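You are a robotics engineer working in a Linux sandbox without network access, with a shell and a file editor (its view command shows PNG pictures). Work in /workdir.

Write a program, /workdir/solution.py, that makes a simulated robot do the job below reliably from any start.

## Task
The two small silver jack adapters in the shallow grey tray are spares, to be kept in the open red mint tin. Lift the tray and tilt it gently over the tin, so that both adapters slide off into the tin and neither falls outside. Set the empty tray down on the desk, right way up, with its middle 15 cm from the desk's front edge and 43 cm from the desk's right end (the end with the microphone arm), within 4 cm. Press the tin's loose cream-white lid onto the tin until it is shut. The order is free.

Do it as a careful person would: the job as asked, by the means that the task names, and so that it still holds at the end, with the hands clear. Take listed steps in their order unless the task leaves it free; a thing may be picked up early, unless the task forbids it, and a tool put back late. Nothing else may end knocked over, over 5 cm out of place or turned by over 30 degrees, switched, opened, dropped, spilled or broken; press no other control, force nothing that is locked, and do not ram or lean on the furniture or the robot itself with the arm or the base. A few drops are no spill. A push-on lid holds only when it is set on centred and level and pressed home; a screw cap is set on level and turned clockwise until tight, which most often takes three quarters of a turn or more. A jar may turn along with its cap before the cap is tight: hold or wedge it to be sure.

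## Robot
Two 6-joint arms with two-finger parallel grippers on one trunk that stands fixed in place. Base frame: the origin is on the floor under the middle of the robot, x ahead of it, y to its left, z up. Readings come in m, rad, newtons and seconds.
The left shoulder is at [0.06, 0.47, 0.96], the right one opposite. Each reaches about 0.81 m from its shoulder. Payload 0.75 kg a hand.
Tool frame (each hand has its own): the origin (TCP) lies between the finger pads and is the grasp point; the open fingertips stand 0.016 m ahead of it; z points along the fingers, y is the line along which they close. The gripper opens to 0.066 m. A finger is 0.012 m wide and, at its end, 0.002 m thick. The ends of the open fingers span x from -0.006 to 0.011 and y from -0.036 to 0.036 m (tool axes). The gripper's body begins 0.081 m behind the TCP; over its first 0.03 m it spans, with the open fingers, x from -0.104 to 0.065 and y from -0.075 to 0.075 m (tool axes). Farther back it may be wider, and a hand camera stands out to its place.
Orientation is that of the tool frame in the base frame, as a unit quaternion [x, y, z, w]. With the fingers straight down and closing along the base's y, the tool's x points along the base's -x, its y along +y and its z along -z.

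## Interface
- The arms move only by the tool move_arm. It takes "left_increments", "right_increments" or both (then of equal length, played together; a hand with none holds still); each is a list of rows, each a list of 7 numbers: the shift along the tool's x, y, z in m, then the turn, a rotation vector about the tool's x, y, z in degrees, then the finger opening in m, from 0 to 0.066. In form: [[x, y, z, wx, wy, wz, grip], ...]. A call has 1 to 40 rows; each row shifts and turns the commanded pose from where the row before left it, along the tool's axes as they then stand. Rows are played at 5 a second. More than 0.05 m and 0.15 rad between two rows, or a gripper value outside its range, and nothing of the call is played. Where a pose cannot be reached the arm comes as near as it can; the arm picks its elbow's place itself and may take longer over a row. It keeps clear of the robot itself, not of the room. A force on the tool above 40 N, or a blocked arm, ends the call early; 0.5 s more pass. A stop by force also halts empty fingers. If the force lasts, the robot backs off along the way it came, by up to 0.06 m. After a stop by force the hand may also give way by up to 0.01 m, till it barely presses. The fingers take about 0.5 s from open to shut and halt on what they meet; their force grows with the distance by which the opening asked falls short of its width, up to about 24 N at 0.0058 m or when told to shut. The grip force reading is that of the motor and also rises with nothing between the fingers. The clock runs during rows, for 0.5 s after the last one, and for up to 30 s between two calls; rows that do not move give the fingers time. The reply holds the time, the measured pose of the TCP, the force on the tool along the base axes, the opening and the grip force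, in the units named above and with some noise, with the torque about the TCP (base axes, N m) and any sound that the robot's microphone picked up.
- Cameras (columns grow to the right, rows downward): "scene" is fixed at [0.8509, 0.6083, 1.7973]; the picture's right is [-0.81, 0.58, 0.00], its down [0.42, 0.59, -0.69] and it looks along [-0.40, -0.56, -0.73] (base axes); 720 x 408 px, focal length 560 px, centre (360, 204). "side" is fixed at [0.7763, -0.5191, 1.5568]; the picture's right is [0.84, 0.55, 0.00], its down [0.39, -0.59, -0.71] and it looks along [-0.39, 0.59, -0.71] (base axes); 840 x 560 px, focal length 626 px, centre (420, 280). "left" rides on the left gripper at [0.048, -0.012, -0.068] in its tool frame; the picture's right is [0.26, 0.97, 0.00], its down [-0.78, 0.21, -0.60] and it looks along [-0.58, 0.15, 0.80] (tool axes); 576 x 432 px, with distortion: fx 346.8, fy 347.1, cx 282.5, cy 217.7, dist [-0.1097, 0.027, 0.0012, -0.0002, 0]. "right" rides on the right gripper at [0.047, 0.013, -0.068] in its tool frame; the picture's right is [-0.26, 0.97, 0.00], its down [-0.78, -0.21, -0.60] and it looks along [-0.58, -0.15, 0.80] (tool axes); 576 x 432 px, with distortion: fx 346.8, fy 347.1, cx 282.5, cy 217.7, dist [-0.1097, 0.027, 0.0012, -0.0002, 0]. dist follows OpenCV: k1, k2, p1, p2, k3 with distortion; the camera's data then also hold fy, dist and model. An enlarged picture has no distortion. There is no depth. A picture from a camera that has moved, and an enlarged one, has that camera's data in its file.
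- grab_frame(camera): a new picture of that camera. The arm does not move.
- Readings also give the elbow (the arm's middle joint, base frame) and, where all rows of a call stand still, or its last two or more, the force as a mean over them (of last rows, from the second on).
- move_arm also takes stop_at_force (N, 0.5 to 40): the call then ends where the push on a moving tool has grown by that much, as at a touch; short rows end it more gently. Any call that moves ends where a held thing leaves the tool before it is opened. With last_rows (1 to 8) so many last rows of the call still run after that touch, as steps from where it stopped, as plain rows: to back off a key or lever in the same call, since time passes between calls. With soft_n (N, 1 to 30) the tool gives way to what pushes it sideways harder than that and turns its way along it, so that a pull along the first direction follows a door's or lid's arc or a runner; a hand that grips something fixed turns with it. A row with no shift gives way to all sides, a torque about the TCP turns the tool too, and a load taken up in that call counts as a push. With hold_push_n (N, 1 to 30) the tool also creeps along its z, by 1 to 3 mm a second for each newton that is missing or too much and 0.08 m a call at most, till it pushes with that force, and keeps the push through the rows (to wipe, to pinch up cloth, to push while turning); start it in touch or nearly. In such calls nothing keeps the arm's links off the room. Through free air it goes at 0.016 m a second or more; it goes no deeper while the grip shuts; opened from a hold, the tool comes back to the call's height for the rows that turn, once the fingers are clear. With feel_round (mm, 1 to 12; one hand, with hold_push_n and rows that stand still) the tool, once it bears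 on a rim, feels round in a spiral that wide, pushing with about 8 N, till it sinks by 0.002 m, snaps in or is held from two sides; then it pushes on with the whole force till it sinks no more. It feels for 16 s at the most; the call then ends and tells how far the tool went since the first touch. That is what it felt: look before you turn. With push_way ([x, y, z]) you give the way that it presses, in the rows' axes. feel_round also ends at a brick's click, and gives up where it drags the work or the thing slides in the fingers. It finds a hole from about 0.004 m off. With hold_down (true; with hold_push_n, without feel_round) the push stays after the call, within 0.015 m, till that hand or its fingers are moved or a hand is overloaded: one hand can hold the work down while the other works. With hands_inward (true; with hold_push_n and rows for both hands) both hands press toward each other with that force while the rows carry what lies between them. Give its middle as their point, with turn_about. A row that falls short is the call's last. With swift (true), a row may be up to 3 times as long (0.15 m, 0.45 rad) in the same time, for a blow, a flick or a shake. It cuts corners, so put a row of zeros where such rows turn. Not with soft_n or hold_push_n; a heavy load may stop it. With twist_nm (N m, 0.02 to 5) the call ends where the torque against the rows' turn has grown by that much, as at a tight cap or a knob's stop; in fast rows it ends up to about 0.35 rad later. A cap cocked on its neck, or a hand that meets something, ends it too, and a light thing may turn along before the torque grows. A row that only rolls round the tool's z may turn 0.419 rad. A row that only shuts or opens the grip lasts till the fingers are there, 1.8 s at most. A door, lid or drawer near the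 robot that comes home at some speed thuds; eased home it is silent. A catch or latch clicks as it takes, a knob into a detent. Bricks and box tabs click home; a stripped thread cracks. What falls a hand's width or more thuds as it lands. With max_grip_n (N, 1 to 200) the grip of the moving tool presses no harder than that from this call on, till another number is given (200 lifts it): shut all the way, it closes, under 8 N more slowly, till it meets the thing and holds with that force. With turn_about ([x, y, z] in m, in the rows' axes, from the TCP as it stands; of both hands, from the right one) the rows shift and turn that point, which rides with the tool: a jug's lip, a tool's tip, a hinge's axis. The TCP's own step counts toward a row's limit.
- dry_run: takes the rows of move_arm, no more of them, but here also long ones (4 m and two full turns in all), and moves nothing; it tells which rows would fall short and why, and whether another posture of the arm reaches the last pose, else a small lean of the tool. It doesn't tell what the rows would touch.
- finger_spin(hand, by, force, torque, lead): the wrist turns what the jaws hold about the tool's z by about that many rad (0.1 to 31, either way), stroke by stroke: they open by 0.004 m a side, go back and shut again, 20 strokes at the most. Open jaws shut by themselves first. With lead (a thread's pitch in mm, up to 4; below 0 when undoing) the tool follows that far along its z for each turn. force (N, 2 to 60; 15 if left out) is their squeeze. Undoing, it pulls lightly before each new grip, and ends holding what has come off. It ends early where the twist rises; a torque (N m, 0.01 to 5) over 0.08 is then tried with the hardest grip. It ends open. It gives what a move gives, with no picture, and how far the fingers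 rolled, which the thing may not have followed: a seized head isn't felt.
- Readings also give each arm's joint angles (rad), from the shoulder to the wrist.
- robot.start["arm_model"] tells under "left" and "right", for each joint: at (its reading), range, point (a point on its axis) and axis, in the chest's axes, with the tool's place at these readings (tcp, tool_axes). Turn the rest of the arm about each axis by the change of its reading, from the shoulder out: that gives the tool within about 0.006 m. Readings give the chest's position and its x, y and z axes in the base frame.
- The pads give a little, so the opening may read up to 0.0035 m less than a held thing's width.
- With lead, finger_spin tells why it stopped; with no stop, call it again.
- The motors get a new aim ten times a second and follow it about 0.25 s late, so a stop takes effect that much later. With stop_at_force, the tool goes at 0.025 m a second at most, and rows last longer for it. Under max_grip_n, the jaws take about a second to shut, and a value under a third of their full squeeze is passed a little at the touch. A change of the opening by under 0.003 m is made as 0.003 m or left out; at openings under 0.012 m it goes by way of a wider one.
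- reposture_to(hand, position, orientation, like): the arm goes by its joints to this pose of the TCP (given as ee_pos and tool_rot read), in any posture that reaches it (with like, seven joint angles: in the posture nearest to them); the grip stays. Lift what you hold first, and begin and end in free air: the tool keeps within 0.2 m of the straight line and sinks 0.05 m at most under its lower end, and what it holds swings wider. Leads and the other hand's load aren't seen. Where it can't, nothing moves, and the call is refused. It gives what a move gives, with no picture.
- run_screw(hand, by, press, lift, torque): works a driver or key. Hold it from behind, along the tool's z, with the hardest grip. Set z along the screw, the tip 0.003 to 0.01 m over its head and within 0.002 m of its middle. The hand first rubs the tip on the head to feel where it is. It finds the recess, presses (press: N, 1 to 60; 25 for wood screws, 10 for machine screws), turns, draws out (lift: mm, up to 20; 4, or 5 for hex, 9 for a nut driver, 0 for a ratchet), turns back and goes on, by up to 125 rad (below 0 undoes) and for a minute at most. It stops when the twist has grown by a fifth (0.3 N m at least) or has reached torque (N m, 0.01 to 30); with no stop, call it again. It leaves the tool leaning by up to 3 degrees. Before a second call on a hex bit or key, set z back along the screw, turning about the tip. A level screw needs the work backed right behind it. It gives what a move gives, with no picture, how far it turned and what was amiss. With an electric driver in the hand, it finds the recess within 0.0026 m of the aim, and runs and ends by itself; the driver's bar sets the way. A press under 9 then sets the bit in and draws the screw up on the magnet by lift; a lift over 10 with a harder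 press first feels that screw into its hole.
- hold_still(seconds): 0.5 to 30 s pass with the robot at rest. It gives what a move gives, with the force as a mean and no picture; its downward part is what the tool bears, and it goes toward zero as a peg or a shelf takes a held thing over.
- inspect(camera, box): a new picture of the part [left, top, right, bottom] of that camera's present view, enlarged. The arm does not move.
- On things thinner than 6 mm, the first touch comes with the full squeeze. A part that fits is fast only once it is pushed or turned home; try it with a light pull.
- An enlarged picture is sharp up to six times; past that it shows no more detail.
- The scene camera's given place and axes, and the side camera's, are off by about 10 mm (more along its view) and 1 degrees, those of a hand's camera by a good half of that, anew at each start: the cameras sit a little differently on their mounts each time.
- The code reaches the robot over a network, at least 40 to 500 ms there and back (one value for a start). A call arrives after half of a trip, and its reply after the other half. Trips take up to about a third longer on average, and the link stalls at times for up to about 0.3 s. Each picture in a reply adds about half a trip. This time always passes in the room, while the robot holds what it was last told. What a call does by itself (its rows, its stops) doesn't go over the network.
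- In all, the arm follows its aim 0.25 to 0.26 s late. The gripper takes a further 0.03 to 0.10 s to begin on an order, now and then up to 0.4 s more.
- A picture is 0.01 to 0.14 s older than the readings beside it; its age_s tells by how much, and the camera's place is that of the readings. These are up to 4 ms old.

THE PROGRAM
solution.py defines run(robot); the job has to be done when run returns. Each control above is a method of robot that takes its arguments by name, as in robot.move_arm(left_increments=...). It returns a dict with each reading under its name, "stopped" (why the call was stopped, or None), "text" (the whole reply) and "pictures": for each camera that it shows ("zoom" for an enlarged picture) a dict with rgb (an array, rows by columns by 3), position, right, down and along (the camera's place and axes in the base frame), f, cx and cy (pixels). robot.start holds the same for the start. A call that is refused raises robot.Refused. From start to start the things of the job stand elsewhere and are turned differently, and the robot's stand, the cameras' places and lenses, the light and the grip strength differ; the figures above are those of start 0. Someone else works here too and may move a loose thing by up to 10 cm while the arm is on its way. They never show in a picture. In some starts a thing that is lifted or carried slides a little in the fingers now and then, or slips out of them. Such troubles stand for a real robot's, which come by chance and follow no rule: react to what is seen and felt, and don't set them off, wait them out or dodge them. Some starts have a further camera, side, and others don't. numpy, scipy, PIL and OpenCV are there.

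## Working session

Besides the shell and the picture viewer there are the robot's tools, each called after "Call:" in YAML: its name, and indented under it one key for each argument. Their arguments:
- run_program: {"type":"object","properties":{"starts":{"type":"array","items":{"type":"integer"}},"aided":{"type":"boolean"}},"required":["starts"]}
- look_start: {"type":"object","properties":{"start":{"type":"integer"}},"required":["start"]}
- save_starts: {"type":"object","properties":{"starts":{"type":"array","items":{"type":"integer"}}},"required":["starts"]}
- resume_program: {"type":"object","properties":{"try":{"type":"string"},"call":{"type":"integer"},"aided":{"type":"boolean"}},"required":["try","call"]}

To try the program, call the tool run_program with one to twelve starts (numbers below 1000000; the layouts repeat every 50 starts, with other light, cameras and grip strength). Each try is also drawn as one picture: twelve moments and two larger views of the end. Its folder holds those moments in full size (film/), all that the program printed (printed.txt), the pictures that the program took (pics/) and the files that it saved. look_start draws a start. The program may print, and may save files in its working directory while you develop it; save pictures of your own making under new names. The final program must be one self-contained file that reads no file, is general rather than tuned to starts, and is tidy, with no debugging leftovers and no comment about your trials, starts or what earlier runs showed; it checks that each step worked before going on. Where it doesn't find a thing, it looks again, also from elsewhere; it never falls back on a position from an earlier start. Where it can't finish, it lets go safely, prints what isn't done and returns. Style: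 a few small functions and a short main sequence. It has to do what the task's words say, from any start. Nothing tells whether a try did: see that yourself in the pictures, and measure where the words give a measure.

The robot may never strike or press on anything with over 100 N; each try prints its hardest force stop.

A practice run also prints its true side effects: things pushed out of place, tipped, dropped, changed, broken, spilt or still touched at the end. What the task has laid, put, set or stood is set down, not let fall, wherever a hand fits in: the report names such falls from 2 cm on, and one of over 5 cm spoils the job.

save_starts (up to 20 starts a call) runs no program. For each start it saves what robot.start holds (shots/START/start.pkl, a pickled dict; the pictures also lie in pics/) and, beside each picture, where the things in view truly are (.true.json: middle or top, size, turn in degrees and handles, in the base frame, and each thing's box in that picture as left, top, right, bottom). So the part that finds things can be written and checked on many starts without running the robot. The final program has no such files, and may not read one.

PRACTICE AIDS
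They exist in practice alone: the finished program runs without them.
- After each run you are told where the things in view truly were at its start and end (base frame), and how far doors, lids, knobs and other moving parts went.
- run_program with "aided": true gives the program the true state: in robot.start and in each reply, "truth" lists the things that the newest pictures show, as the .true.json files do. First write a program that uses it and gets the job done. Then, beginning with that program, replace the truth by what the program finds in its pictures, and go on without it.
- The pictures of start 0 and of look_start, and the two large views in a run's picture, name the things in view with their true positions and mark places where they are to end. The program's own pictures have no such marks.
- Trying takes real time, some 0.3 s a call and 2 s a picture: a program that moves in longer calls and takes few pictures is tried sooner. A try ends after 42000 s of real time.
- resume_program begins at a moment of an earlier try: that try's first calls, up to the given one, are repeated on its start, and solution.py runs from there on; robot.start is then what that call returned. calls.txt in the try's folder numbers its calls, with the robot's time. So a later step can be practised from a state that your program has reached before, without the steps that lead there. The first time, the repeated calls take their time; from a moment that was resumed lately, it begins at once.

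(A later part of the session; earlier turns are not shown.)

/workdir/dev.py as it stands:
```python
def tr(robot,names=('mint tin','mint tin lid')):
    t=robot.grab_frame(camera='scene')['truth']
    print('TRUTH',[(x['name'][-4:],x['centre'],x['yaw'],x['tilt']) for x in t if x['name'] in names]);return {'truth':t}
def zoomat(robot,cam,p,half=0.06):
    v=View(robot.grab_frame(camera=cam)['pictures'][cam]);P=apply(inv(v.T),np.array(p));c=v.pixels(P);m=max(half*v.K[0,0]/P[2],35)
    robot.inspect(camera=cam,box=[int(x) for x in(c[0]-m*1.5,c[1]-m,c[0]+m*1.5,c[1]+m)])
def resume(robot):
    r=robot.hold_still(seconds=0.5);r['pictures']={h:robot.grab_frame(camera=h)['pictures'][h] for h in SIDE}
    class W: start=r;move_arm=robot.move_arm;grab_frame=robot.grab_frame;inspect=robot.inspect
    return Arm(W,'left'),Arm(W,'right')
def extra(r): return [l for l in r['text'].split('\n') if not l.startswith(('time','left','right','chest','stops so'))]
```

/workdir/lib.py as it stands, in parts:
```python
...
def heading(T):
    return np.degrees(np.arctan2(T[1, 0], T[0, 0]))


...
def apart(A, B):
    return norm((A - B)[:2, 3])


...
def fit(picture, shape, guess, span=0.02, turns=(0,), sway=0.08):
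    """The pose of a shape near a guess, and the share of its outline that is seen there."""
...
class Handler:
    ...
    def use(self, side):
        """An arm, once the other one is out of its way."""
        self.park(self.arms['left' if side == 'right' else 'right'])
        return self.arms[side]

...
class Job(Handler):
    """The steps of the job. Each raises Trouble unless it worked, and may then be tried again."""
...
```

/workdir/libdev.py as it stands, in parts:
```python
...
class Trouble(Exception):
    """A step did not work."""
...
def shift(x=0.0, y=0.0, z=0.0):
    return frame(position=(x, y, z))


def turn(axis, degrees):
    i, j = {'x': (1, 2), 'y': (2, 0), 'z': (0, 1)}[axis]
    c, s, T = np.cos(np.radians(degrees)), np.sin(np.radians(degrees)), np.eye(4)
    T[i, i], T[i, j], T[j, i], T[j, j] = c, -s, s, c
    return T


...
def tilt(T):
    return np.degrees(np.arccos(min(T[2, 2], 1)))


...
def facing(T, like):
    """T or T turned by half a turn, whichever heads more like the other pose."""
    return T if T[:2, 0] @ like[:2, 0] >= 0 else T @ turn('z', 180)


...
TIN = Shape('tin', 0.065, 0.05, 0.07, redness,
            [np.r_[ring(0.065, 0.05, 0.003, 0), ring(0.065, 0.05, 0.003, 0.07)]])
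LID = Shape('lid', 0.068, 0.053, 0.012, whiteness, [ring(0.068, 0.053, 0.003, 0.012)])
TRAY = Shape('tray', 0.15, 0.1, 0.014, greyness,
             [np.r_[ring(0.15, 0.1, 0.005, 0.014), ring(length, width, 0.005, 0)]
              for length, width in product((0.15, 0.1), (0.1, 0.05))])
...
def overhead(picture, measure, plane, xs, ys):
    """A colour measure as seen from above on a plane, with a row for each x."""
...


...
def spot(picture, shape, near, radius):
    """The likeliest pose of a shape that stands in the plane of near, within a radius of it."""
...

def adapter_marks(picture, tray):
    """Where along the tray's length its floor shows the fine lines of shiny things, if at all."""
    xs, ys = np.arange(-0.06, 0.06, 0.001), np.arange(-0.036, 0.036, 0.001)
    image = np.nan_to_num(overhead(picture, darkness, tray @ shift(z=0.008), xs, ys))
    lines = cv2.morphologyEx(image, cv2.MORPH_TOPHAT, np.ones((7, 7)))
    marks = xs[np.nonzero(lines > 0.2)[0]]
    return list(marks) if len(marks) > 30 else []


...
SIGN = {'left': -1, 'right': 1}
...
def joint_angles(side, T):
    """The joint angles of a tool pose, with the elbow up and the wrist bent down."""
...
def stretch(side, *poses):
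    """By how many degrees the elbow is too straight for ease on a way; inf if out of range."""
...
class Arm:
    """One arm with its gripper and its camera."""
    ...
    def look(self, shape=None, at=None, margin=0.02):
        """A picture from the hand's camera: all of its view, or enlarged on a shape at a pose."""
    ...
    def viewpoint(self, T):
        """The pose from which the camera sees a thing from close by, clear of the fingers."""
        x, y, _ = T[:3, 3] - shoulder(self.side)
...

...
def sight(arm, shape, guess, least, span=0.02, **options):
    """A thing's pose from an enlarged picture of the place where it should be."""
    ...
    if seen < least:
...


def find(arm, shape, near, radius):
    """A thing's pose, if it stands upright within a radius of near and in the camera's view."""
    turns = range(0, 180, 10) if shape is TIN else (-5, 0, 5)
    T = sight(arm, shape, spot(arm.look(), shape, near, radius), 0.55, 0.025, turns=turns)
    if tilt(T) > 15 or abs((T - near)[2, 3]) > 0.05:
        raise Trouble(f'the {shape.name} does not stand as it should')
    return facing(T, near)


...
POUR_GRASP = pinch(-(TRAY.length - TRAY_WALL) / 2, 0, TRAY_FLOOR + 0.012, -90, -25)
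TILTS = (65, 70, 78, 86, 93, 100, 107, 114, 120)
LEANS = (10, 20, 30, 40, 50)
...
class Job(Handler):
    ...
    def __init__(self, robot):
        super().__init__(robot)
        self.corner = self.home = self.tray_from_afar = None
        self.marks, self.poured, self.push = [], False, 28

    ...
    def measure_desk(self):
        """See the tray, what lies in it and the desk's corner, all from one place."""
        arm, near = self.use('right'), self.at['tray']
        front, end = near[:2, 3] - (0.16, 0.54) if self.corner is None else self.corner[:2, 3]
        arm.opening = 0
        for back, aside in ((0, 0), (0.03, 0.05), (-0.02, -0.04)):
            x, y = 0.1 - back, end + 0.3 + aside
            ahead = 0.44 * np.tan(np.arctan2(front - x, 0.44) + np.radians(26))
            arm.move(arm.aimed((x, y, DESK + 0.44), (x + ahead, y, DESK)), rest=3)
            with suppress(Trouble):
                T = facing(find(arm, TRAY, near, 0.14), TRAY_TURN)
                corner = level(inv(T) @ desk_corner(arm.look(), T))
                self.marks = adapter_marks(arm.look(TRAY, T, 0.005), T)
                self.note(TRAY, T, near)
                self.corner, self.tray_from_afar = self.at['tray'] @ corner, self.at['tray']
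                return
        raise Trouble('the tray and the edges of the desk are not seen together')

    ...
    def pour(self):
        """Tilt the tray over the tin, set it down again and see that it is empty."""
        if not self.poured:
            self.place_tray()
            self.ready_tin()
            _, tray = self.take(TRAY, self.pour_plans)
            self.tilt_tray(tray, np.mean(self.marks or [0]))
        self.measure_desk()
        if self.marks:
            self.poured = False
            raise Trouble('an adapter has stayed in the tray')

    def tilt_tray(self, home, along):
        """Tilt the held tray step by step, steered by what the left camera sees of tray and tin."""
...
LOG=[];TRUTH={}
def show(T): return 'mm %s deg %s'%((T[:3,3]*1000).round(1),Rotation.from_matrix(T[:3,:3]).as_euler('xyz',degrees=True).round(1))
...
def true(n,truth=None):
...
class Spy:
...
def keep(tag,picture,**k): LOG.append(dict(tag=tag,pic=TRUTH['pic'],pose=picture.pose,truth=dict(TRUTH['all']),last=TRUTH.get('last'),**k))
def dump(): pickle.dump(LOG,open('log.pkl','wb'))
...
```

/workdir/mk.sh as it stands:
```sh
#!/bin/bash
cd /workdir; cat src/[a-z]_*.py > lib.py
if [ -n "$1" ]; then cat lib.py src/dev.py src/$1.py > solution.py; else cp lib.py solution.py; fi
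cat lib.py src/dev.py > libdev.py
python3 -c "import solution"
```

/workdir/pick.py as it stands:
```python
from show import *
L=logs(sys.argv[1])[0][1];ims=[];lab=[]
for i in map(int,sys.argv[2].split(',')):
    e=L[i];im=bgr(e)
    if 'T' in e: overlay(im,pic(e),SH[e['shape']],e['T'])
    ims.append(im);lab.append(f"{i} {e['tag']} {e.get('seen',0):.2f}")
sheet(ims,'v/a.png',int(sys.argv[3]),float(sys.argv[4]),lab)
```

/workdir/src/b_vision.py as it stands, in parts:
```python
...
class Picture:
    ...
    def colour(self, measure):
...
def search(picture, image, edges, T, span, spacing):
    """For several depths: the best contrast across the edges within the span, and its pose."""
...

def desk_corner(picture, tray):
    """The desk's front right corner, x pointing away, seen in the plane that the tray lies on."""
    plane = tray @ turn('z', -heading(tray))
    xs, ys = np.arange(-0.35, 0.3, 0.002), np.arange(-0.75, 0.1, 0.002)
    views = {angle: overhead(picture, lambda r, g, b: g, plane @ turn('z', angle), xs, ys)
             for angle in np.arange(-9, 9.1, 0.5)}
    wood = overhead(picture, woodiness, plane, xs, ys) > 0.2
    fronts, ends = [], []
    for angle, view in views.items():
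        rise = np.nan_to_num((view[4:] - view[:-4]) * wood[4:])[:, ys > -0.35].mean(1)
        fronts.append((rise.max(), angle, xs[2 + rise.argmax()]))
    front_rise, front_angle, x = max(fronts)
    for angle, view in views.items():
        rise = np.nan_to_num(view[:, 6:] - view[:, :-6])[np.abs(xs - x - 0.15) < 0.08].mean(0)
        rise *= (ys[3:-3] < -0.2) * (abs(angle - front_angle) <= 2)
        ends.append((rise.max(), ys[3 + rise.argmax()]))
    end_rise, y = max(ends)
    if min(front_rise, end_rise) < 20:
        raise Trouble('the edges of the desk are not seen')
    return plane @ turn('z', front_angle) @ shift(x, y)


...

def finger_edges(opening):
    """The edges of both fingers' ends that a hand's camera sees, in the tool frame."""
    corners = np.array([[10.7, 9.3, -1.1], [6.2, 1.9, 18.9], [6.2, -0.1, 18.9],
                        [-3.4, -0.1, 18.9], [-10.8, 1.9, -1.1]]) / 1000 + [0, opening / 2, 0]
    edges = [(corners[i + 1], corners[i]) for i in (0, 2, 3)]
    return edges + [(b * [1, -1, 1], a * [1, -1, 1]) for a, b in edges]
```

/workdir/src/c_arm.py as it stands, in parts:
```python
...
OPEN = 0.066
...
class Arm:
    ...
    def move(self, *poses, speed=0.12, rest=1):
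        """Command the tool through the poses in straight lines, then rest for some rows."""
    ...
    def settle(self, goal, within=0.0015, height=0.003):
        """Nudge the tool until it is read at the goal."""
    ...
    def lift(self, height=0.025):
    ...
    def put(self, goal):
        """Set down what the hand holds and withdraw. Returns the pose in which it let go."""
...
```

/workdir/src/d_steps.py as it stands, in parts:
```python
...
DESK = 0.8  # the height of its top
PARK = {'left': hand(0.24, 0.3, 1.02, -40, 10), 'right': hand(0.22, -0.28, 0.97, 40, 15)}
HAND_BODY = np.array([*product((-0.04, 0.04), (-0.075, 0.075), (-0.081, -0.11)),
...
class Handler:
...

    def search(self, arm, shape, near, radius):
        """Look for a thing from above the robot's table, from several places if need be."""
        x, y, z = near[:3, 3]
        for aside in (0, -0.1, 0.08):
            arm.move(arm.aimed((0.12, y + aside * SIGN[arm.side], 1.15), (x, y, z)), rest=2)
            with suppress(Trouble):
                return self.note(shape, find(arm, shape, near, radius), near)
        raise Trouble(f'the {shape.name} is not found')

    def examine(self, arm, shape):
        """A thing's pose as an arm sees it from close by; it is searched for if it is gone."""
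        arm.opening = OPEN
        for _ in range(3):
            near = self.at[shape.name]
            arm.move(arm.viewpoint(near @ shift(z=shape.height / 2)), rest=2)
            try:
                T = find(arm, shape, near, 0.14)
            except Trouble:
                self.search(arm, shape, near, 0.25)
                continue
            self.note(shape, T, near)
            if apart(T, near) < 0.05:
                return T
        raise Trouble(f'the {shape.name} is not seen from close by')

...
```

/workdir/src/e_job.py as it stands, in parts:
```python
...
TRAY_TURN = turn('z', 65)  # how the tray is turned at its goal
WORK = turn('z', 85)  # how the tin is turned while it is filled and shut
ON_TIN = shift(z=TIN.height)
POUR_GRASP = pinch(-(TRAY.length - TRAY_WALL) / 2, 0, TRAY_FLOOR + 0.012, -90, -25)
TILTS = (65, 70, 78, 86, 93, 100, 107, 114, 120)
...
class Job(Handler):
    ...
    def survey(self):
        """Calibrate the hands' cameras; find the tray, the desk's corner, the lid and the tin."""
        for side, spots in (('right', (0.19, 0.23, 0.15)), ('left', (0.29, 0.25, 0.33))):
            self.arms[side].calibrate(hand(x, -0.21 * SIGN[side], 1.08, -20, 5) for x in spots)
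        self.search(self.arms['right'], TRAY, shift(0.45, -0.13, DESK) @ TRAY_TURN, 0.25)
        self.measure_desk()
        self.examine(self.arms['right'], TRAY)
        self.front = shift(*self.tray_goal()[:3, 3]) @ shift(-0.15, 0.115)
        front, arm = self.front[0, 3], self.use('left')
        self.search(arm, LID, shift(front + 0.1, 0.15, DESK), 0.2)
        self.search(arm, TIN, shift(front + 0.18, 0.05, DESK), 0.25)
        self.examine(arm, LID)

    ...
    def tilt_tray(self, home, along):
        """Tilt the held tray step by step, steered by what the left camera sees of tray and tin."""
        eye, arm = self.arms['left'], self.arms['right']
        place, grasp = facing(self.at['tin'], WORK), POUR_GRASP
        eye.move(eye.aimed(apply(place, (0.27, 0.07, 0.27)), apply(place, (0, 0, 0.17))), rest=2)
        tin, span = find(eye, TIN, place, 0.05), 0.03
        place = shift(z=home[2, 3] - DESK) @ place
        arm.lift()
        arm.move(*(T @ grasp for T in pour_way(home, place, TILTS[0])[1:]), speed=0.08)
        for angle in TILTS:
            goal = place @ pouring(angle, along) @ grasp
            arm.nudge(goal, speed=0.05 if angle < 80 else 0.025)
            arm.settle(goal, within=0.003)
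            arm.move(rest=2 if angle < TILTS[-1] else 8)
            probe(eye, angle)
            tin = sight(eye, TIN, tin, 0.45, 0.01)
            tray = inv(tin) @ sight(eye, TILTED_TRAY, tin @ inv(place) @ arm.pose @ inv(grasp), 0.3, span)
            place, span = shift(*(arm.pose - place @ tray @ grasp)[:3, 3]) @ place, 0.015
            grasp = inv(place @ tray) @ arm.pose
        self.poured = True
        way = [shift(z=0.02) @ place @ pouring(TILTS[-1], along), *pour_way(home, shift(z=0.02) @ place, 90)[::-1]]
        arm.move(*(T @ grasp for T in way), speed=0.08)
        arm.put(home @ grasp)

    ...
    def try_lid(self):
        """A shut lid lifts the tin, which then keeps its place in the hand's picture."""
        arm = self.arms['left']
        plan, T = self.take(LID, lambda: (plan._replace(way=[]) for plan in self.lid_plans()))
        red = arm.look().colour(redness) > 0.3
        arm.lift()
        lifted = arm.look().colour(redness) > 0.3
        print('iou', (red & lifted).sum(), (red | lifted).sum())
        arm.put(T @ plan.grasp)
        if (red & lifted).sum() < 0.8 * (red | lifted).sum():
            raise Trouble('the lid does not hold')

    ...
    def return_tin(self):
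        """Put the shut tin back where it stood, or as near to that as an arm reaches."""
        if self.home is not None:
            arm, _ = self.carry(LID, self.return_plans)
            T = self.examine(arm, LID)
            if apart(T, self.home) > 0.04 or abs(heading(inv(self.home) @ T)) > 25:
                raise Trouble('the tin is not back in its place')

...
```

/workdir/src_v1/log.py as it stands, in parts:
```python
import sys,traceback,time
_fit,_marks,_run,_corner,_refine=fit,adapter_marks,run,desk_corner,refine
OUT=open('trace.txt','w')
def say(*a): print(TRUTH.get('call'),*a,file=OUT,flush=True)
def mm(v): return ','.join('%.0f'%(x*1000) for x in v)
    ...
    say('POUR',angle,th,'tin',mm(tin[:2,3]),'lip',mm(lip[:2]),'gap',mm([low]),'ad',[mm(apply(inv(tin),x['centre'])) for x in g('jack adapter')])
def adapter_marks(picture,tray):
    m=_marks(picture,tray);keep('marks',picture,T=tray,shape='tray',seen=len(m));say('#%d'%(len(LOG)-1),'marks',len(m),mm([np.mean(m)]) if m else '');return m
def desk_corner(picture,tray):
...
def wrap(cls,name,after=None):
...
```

View /workdir/v/a.png

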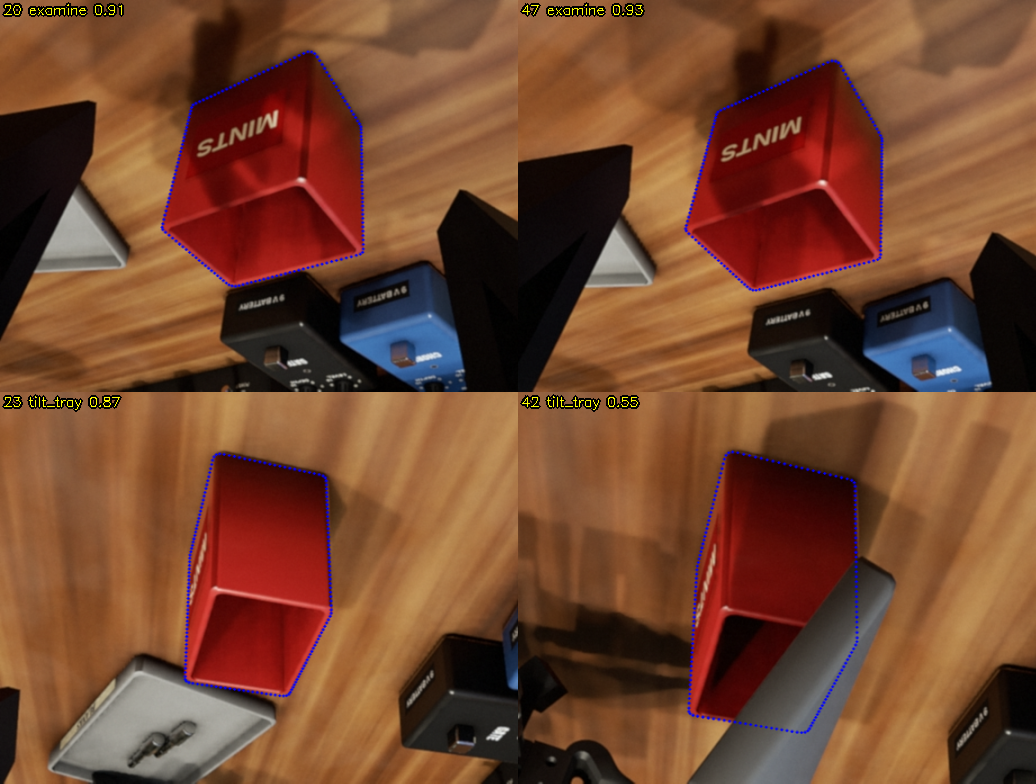

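```bash
cd /workdir; python3 - <<'E'
import re
def sub(f,a,b):
    s=open(f).read(); assert s.count(a)==1,(f,a,s.count(a)); open(f,'w').write(s.replace(a,b))
sub('src/b_vision.py','''    """Where along the tray's length its floor shows the fine lines of shiny things, if at all."""
    xs, ys = np.arange(-0.06, 0.06, 0.001), np.arange(-0.036, 0.036, 0.001)
    image = np.nan_to_num(overhead(picture, darkness, tray @ shift(z=0.008), xs, ys))
    lines = cv2.morphologyEx(image, cv2.MORPH_TOPHAT, np.ones((7, 7)))
    marks = xs[np.nonzero(lines > 0.2)[0]]
    return list(marks) if len(marks) > 30 else []
''','''    """Where along the tray's length the adapters lie, by their fine lines; None if it is empty."""
    xs, ys = np.arange(-0.06, 0.06, 0.001), np.arange(-0.046, 0.046, 0.001)
    image = np.nan_to_num(overhead(picture, darkness, tray @ shift(z=0.008), xs, ys))
    marks = xs[np.nonzero(cv2.morphologyEx(image, cv2.MORPH_TOPHAT, np.ones((7, 1))) > 0.15)[0]]
    return np.percentile(marks, (2, 98)).mean() if len(marks) > 12 else None
''')
sub('src/b_vision.py','def adapter_marks(','def adapters_along(')
sub('src/e_job.py','self.marks = adapter_marks(arm.look(TRAY, T, 0.005), T)','self.along = adapters_along(arm.look(TRAY, T, 0.005), T)')
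sub('src/e_job.py','''        self.corner = self.home = self.tray_from_afar = None
        self.marks, self.poured, self.push = [], False, 28''','''        self.corner = self.home = self.tray_from_afar = self.along = None
        self.poured, self.push = False, 28''')
sub('src/e_job.py','self.tilt_tray(tray, np.mean(self.marks or [0]))','self.tilt_tray(tray, self.along if abs(self.along or 0) > 0.012 else 0)')
sub('src/e_job.py','if self.marks:','if self.along is not None:')
sub('src/e_job.py','114, 120)','114, 120, 126)')
sub('src/log.py','fit,adapter_marks,run','fit,adapters_along,run')
sub('src/log.py','''def adapter_marks(picture,tray):
    m=_marks(picture,tray);keep('marks',picture,T=tray,shape='tray',seen=len(m));say('#%d'%(len(LOG)-1),'marks',len(m),mm([np.mean(m)]) if m else '');return m''','''def adapters_along(picture,tray):
    m=_marks(picture,tray);keep('marks',picture,T=tray,shape='tray',seen=m or 0);say('#%d'%(len(LOG)-1),'marks',m);return m''')
sub('src/d_steps.py','''    turns = range(0, 180, 10) if shape is TIN else (-5, 0, 5)
    T = sight(arm, shape, spot(arm.look(), shape, near, radius), 0.55, 0.025, turns=turns)
    if tilt(T) > 15 or abs((T - near)[2, 3]) > 0.05:
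        raise Trouble(f'the {shape.name} does not stand as it should')
    return facing(T, near)
''','''    picture, least = arm.look(), 0.8 if shape is LID else 0.55
    turns = range(0, 180, 10) if shape is TIN else (-5, 0, 5)
    for reach in (radius, radius / 3):
        with suppress(Trouble):
            T = sight(arm, shape, spot(picture, shape, near, reach), least, 0.025, turns=turns)
            if tilt(T) < 15 and abs((T - near)[2, 3]) < 0.05:
                return facing(T, near)
    raise Trouble(f'the {shape.name} is not seen standing near its place')
''')
E
./mk.sh log; cat > t24.py <<'E'
from libdev import *
import pickle
class R: pass
r=R();r.start=pickle.load(open('shots/20/start.pkl','rb'))
for side in SIGN:
  arm=Arm(r,side)
  for x,y in product((.43,.455),(-.1,0,.06)):
    tin=shift(x,y,.8);out=[]
    for yaw in range(-180,180,20):
      for off in (0,15):
        P=tin@shift(z=.22)@turn('z',yaw)@turn('x',180-off)@inv(arm.mount)
        s=stretch(side,arm.viewpoint(tin@shift(z=.035)),P)
        if s<5: out.append((yaw,off,round(s),round(joint_angles(side,P)[5]),round(P[2,3],3)))
    print(side,x,y,out)
E
python3 t24.py
```

```text
left 0.43 -0.1 []
left 0.43 0 [(-180, 0, 0, -104, np.float64(0.937)), (-180, 15, 2, -116, np.float64(0.939)), (-160, 0, 0, -130, np.float64(0.937)), (-160, 15, 0, -140, np.float64(0.939)), (-120, 0, 0, 154, np.float64(0.937)), (-100, 0, 0, 130, np.float64(0.937)), (-100, 15, 4, 142, np.float64(0.939))]
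left 0.43 0.06 [(-180, 0, 0, -95, np.float64(0.937)), (-180, 15, 0, -109, np.float64(0.939)), (-160, 0, 0, -119, np.float64(0.937)), (-160, 15, 0, -134, np.float64(0.939)), (-120, 0, 0, 156, np.float64(0.937)), (-100, 0, 0, 129, np.float64(0.937)), (-100, 15, 0, 144, np.float64(0.939)), (-80, 0, 0, 111, np.float64(0.937)), (-80, 15, 0, 123, np.float64(0.939)), (-60, 0, 4, 99, np.float64(0.937)), (160, 0, 0, -79, np.float64(0.937)), (160, 15, 0, -89, np.float64(0.939))]
left 0.455 -0.1 []
left 0.455 0 [(-180, 0, 0, -104, np.float64(0.937)), (-160, 0, 0, -129, np.float64(0.937)), (-160, 15, 2, -139, np.float64(0.939)), (-120, 0, 0, 159, np.float64(0.937)), (-100, 0, 1, 134, np.float64(0.937))]
left 0.455 0.06 [(-180, 0, 0, -95, np.float64(0.937)), (-180, 15, 0, -108, np.float64(0.939)), (-160, 0, 0, -118, np.float64(0.937)), (-160, 15, 0, -132, np.float64(0.939)), (-140, 0, 0, -156, np.float64(0.937)), (-140, 15, 0, -159, np.float64(0.939)), (-100, 0, 0, 133, np.float64(0.937)), (-100, 15, 0, 147, np.float64(0.939)), (-80, 0, 0, 115, np.float64(0.937)), (-80, 15, 0, 126, np.float64(0.939)), (160, 0, 0, -80, np.float64(0.937))]
right 0.43 -0.1 [(-120, 0, 0, -97, np.float64(0.937)), (-120, 15, 0, -105, np.float64(0.94)), (-100, 0, 0, -110, np.float64(0.937)), (-100, 15, 0, -124, np.float64(0.94)), (-80, 0, 0, -129, np.float64(0.937)), (-80, 15, 0, -145, np.float64(0.94)), (-40, 0, 0, 152, np.float64(0.937)), (-40, 15, 0, 158, np.float64(0.94)), (-20, 0, 0, 112, np.float64(0.937)), (-20, 15, 0, 129, np.float64(0.94)), (0, 0, 0, 89, np.float64(0.937)), (0, 15, 0, 104, np.float64(0.94)), (20, 0, 0, 74, np.float64(0.937)), (20, 15, 0, 84, np.float64(0.94)), (40, 0, 0, 62, np.float64(0.937)), (40, 15, 1, 67, np.float64(0.94))]
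right 0.43 0 [(-80, 0, 0, -130, np.float64(0.937)), (-80, 15, 4, -142, np.float64(0.94)), (-60, 0, 0, -154, np.float64(0.937)), (-20, 0, 0, 130, np.float64(0.937)), (-20, 15, 0, 141, np.float64(0.94)), (0, 0, 0, 104, np.float64(0.937)), (0, 15, 3, 117, np.float64(0.94))]
right 0.43 0.06 [(-20, 0, 1, 140, np.float64(0.937))]
right 0.455 -0.1 [(-120, 0, 0, -100, np.float64(0.937)), (-120, 15, 0, -108, np.float64(0.94)), (-100, 0, 0, -114, np.float64(0.937)), (-100, 15, 0, -127, np.float64(0.94)), (-80, 0, 0, -133, np.float64(0.937)), (-80, 15, 0, -149, np.float64(0.94)), (-40, 0, 0, 149, np.float64(0.937)), (-40, 15, 0, 155, np.float64(0.94)), (-20, 0, 0, 111, np.float64(0.937)), (-20, 15, 0, 127, np.float64(0.94)), (0, 0, 0, 89, np.float64(0.937)), (0, 15, 0, 103, np.float64(0.94)), (20, 0, 0, 75, np.float64(0.937)), (20, 15, 0, 84, np.float64(0.94))]
right 0.455 0 [(-80, 0, 1, -134, np.float64(0.937)), (-60, 0, 0, -159, np.float64(0.937)), (-20, 0, 0, 129, np.float64(0.937)), (-20, 15, 2, 139, np.float64(0.94)), (0, 0, 0, 104, np.float64(0.937))]
right 0.455 0.06 []
```

```bash
cd /workdir; cat src/exp10.py; cat > src/exp11.py <<'E'

def run(robot):
    robot=Spy(robot);job=Job(robot)
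    t=true('tin',robot.grab_frame(camera='scene')['truth']);print(show(t))
    for side,yaw in (('right',0),('left',180)):
        arm=job.use(side);arm.opening=OPEN
        arm.move(arm.viewpoint(t@shift(z=.035)))
        P=shift(*t[:3,3])@shift(z=.22)@turn('z',yaw)@turn('x',180)@inv(arm.mount)
        arm.move(P);arm.settle(P,.004,.01);arm.move(rest=2)
        p=arm.look();keep('above',p)
        p=arm.look(TIN,t,.02);T,q=fit(p,TIN,t,.02);keep('above',p,T=T,shape='tin',seen=q);print(q,show(T))
    dump()
E
./mk.sh exp11
```

```text
def run(robot):
    S='right';out=[]
    arm=object.__new__(Arm);arm.robot,arm.side,arm.opening,arm.trail=robot,S,0,[];arm.reading=robot.hold_still(seconds=.5);arm.command=arm.pose
    def st():
        t=[x for x in robot.grab_frame(camera=S)['truth'] if x['name']=='badge blank tray']
        if t: d=(np.array(t[0]['centre'])-arm.pose[:3,3])*1000;out.append('z%.0f:%.0f,%.0f,%.0f/%d/w%.1f'%(t[0]['centre'][2]*1000,*d,t[0]['tilt'],arm.width*1000))
    st();P=arm.pose
    try:
        for k in range(1,5): arm.settle(shift(z=.007*k)@P);st()
        P=arm.pose
        for k in range(1,20): arm.nudge(shift(y=-.012*k if k<10 else -.012*(20-k))@P,speed=.08);st()
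    except Trouble as t: print(t);st()
    print(*out)
```

Call:
resume_program:
  try: "028_start20"
  call: 176
  aided: true

```text
start 20: the program crashed; ended at 223 s after 0 calls; force stops 0; side effects: none; picture: runs/030_start20/film.png
truly, at the start (base frame, m): badge blank tray middle [0.4, -0.08, 0.807], turned -90.0 degrees; mint tin middle [0.358, 0.068, 0.835], turned -51.0 degrees; jack adapter middle [0.4, -0.096, 0.809], turned -90.0 degrees; jack adapter middle [0.409, -0.071, 0.809], turned -90.0 degrees; studio desk top [0.42, 0.09, 0.8], turned -90.0 degrees; microphone boom middle [0.422, -0.236, 1.223], turned to 45.0 degrees (shut -5.0, open 45.0); mint tin lid middle [0.4, 0.2, 0.806], turned -90.0 degrees; gate pedal footswitch middle [0.566, -0.092, 0.847], slid to -0.0 (shut 0.0, open 0.004); preamp power switch middle [0.632, -0.19, 0.911], turned to 38.0 degrees (shut 0.0, open 38.0); headphones middle [0.421, 0.444, 0.842], turned -70.0 degrees; chorus pedal footswitch middle [0.596, -0.017, 0.847], slid to -0.0 (shut 0.0, open 0.004)
truly, at the end (base frame, m): badge blank tray middle [0.396, -0.193, 0.807], turned -116.0 degrees; mint tin middle [0.427, 0.005, 0.835], turned -96.0 degrees; jack adapter middle [0.412, 0.01, 0.808], turned 84.0 degrees; jack adapter middle [0.423, 0.0, 0.808], turned 89.0 degrees; studio desk top [0.42, 0.09, 0.8], turned -90.0 degrees; headphones middle [0.421, 0.444, 0.842], turned -70.0 degrees; mint tin lid middle [0.4, 0.2, 0.806], turned -90.0 degrees; microphone boom middle [0.422, -0.236, 1.223], turned to 45.0 degrees (shut -5.0, open 45.0); microphone arm middle [0.294, -0.529, 0.965], turned to -20.0 degrees (shut -20.0, open 80.0); space bar middle [0.267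, 0.21, 0.678], slid to -0.0 (shut 0.0, open 0.002); right alt key middle [0.267, 0.134, 0.678], slid to -0.0 (shut 0.0, open 0.002); computer keyboard middle [0.309, 0.17, 0.667], turned -90.0 degrees; right control key middle [0.267, 0.104, 0.678], slid to -0.0 (shut 0.0, open 0.002); headphone lead middle [0.396, 0.623, 0.808]; left arrow key middle [0.267, 0.048, 0.678], slid to -0.0 (shut 0.0, open 0.002); down arrow key middle [0.267, 0.028, 0.678], slid to -0.0 (shut 0.0, open 0.002)
truly, parts that move: microphone boom turns from -5 (shut) to 45 (open) degrees: 45 at the start, 45 to 45 on the way, 45 at the end; gate pedal footswitch slides from 0 (shut) to 4 (open) mm: -0 at the start, -0 to -0 on the way, -0 at the end; preamp power switch turns from 0 (shut) to 38 (open) degrees: 38 at the start, 38 to 38 on the way, 38 at the end; chorus pedal footswitch slides from 0 (shut) to 4 (open) mm: -0 at the start, -0 to -0 on the way, -0 at the end; microphone arm turns from -20 (shut) to 80 (open) degrees: -20 at the start, -20 to -20 on the way, -20 at the end; preamp phantom switch turns from 0 (shut) to 38 (open) degrees: -0 at the start, -0 to -0 on the way, -0 at the end; compressor power switch turns from 0 (shut) to 38 (open) degrees: -0 at the start, -0 to -0 on the way, -0 at the end; gate pedal depth knob turns from 0 (shut) to 270 (open) degrees: 108 at the start, 108 to 108 on the way, 108 at the end
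Traceback (most recent call last):
  File "solution.py", line 968, in run
    robot=Spy(robot);job=Job(robot)
                         ~~~^^^^^^^
  File "solution.py", line 709, in __init__
    super().__init__(robot)
    ~~~~~~~~~~~~~~~~^^^^^^^
  File "solution.py", line 566, in __init__
    self.arms = {side: Arm(robot, side) for side in SIGN}
                       ~~~^^^^^^^^^^^^^
  File "solution.py", line 374, in __init__
    self.lens = Picture(robot.start['pictures'][side])
                        ~~~~~~~~~~~~~~~~~~~~~~~^^^^^^
KeyError: 'left'
```

```bash
cd /workdir; sed -i 's/robot=Spy(robot);job=Job(robot)/robot=Spy(robot);robot.start=dict(robot.hold_still(seconds=.5),pictures={s:robot.grab_frame(camera=s)["pictures"][s] for s in SIGN});job=Job(robot)/' src/exp11.py; ./mk.sh exp11
```

```text
(no output)
```

Call:
resume_program:
  try: "028_start20"
  call: 176
  aided: true

```text
start 20: the program ran to its end; ended at 252 s after 16 calls; force stops 0; side effects: none; picture: runs/031_start20/film.png
truly, at the start (base frame, m): badge blank tray middle [0.4, -0.08, 0.807], turned -90.0 degrees; mint tin middle [0.358, 0.068, 0.835], turned -51.0 degrees; jack adapter middle [0.4, -0.096, 0.809], turned -90.0 degrees; jack adapter middle [0.409, -0.071, 0.809], turned -90.0 degrees; studio desk top [0.42, 0.09, 0.8], turned -90.0 degrees; microphone boom middle [0.422, -0.236, 1.223], turned to 45.0 degrees (shut -5.0, open 45.0); mint tin lid middle [0.4, 0.2, 0.806], turned -90.0 degrees; gate pedal footswitch middle [0.566, -0.092, 0.847], slid to -0.0 (shut 0.0, open 0.004); preamp power switch middle [0.632, -0.19, 0.911], turned to 38.0 degrees (shut 0.0, open 38.0); headphones middle [0.421, 0.444, 0.842], turned -70.0 degrees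; chorus pedal footswitch middle [0.596, -0.017, 0.847], slid to -0.0 (shut 0.0, open 0.004)
truly, at the end (base frame, m): badge blank tray middle [0.396, -0.193, 0.807], turned -116.0 degrees; mint tin middle [0.427, 0.005, 0.835], turned -96.0 degrees; jack adapter middle [0.412, 0.01, 0.808], turned 84.0 degrees; jack adapter middle [0.423, 0.0, 0.808], turned 89.0 degrees; studio desk top [0.42, 0.09, 0.8], turned -90.0 degrees; gate pedal footswitch middle [0.566, -0.092, 0.847], slid to -0.0 (shut 0.0, open 0.004); chorus pedal footswitch middle [0.596, -0.017, 0.847], slid to -0.0 (shut 0.0, open 0.004); pick box lid middle [0.62, 0.065, 0.849], turned -78.0 degrees; gate pedal middle [0.6, -0.095, 0.82], turned -95.0 degrees; mint tin lid middle [0.4, 0.2, 0.806], turned -90.0 degrees; pick box middle [0.62, 0.065, 0.823], turned -78.0 degrees; chorus pedal middle [0.63, -0.015, 0.82], turned -86.0 degrees; gate pedal level knob middle [0.635, -0.083, 0.848], turned to 108.0 degrees (shut 0.0, open 270.0); chorus pedal level knob middle [0.663, 0.002, 0.848], turned to 108.0 degrees (shut 0.0, open 270.0); gate pedal depth knob middle [0.633, -0.113, 0.848], turned to 108.0 degrees (shut 0.0, open 270.0); chorus pedal depth knob middle [0.665, -0.028, 0.848], turned to 108.0 degrees (shut 0.0, open 270.0)
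truly, parts that move: microphone boom turns from -5 (shut) to 45 (open) degrees: 45 at the start, 45 to 45 on the way, 45 at the end; gate pedal footswitch slides from 0 (shut) to 4 (open) mm: -0 at the start, -0 to -0 on the way, -0 at the end; preamp power switch turns from 0 (shut) to 38 (open) degrees: 38 at the start, 38 to 38 on the way, 38 at the end; chorus pedal footswitch slides from 0 (shut) to 4 (open) mm: -0 at the start, -0 to -0 on the way, -0 at the end; microphone arm turns from -20 (shut) to 80 (open) degrees: -20 at the start, -20 to -20 on the way, -20 at the end; space bar slides from 0 (shut) to 2 (open) mm: -0 at the start, -0 to -0 on the way, -0 at the end; right alt key slides from 0 (shut) to 2 (open) mm: -0 at the start, -0 to -0 on the way, -0 at the end; right control key slides from 0 (shut) to 2 (open) mm: -0 at the start, -0 to -0 on the way, -0 at the end
mm [427.   5. 800.] deg [  0.   0. -96.]
0.9582324858659722 mm [420.7  -5.9 780.4] deg [ -1.5  -3.4 -93.8]
0.9092858531287253 mm [426.2   5.  792.6] deg [  0.1  -2.9 -96.6]
```

```bash
cd /workdir; python3 pick.py 031_start20 0,1,2,3 2 0.9
```

```text
(no output)
```

View /workdir/v/a.png

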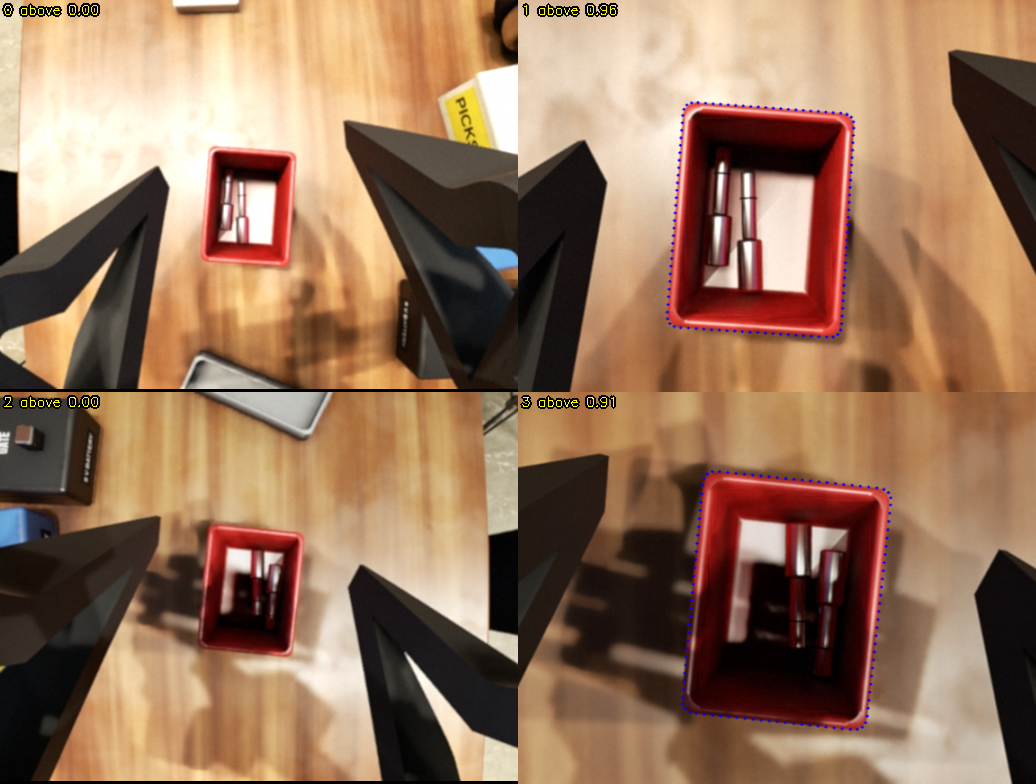

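```bash
cd /workdir; cat > ed.py <<'E'
def sub(f,a,b):
    f='/workdir/src/'+f
    s=open(f).read(); assert s.count(a)==1,(f,a,s.count(a)); open(f,'w').write(s.replace(a,b))
E
python3 - <<'E'
from ed import sub
sub('e_job.py',"tin = sight(eye, TIN, tin, 0.45, 0.01)","tin = sight(eye, TIN, tin, 0.4, 0.01)")
sub('e_job.py','''        red = arm.look().colour(redness) > 0.3
        arm.lift()
        lifted = arm.look().colour(redness) > 0.3
        print('iou', (red & lifted).sum(), (red | lifted).sum())
        arm.put(T @ plan.grasp)
        if (red & lifted).sum() < 0.8 * (red | lifted).sum():
''','''        standing = arm.look()
        arm.lift()
        lifted = arm.look()
        arm.put(T @ plan.grasp)
        if red_unchanged(standing, lifted) < 0.65:
''')
sub('b_vision.py','''def finger_edges(''','''def red_unchanged(before, after):
    """The share of a picture's red pixels that are about as bright in a later one."""
    change = np.log((after.rgb[..., 0] + 10) / (before.rgb[..., 0] + 10))
    return np.mean(np.abs(change[before.colour(redness) > 0.3]) < 0.3)


def finger_edges(''')
sub('d_steps.py','''    def search(self, arm, shape, near, radius):
        """Look for a thing from above the robot's table, from several places if need be."""
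        x, y, z = near[:3, 3]
        for aside in (0, -0.1, 0.08):
''','''    def search(self, arm, shape, radius, *places):
        """Look for a thing round some places, from above the robot and from several sides."""
        for aside, near in product((0, -0.1, 0.08), places):
            x, y, z = near[:3, 3]
''')
sub('d_steps.py','''                self.search(arm, shape, near, 0.25)
''','''                on_tin = [ON_TIN @ self.at['tin']] if shape is LID else []
                self.search(arm, shape, 0.25, shift(z=DESK - near[2, 3]) @ near, *on_tin)
''')
sub('e_job.py',"ON_TIN = shift(z=TIN.height)\n","")
sub('d_steps.py',"PARK = {","ON_TIN = shift(z=TIN.height)\nPARK = {")
sub('e_job.py',"TRAY, shift(0.45, -0.13, DESK) @ TRAY_TURN, 0.25)","TRAY, 0.25, shift(0.45, -0.13, DESK) @ TRAY_TURN)")
sub('e_job.py',"LID, shift(front + 0.1, 0.15, DESK), 0.2)","LID, 0.2, shift(front + 0.1, 0.15, DESK))")
sub('e_job.py',"TIN, shift(front + 0.18, 0.05, DESK), 0.25)","TIN, 0.25, shift(front + 0.18, 0.05, DESK))")
sub('e_job.py','''            if apart(T, self.home) > 0.04 or abs(heading(inv(self.home) @ T)) > 25:
''','''            miss = inv(ON_TIN @ self.home) @ facing(T, self.home)
            if norm(miss[:3, 3]) > 0.042 or abs(heading(miss)) > 25:
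''')
sub('log.py',"def desk_corner(","""_red=red_unchanged
def red_unchanged(a,b):
    r=_red(a,b);say('red_unchanged %.2f'%r);return r
def above(job,tag):
    t=job.at['tin'];side,yaw=('right',0) if t[1,3]<.02 else ('left',180)
    arm=job.use(side);arm.opening=OPEN;V=arm.viewpoint(t@shift(z=.035))
    P=shift(*t[:3,3])@shift(z=.22)@turn('z',yaw)@turn('x',180)@inv(arm.mount)
    say('ABOVE',side,stretch(side,V,P))
    arm.move(V,P);arm.settle(P,.004,.01);arm.move(rest=2)
    p=arm.look(TIN,t,.02);T,q=_fit(p,TIN,t,.02);keep('above',p,T=T,shape='tin',seen=q);arm.move(V)
def desk_corner(""")
sub('log.py',"def run(robot):","wrap(Job,'pour',lambda s,r:above(s,'above'))\ndef run(robot):")
E
./mk.sh log
```

```text
(no output)
```

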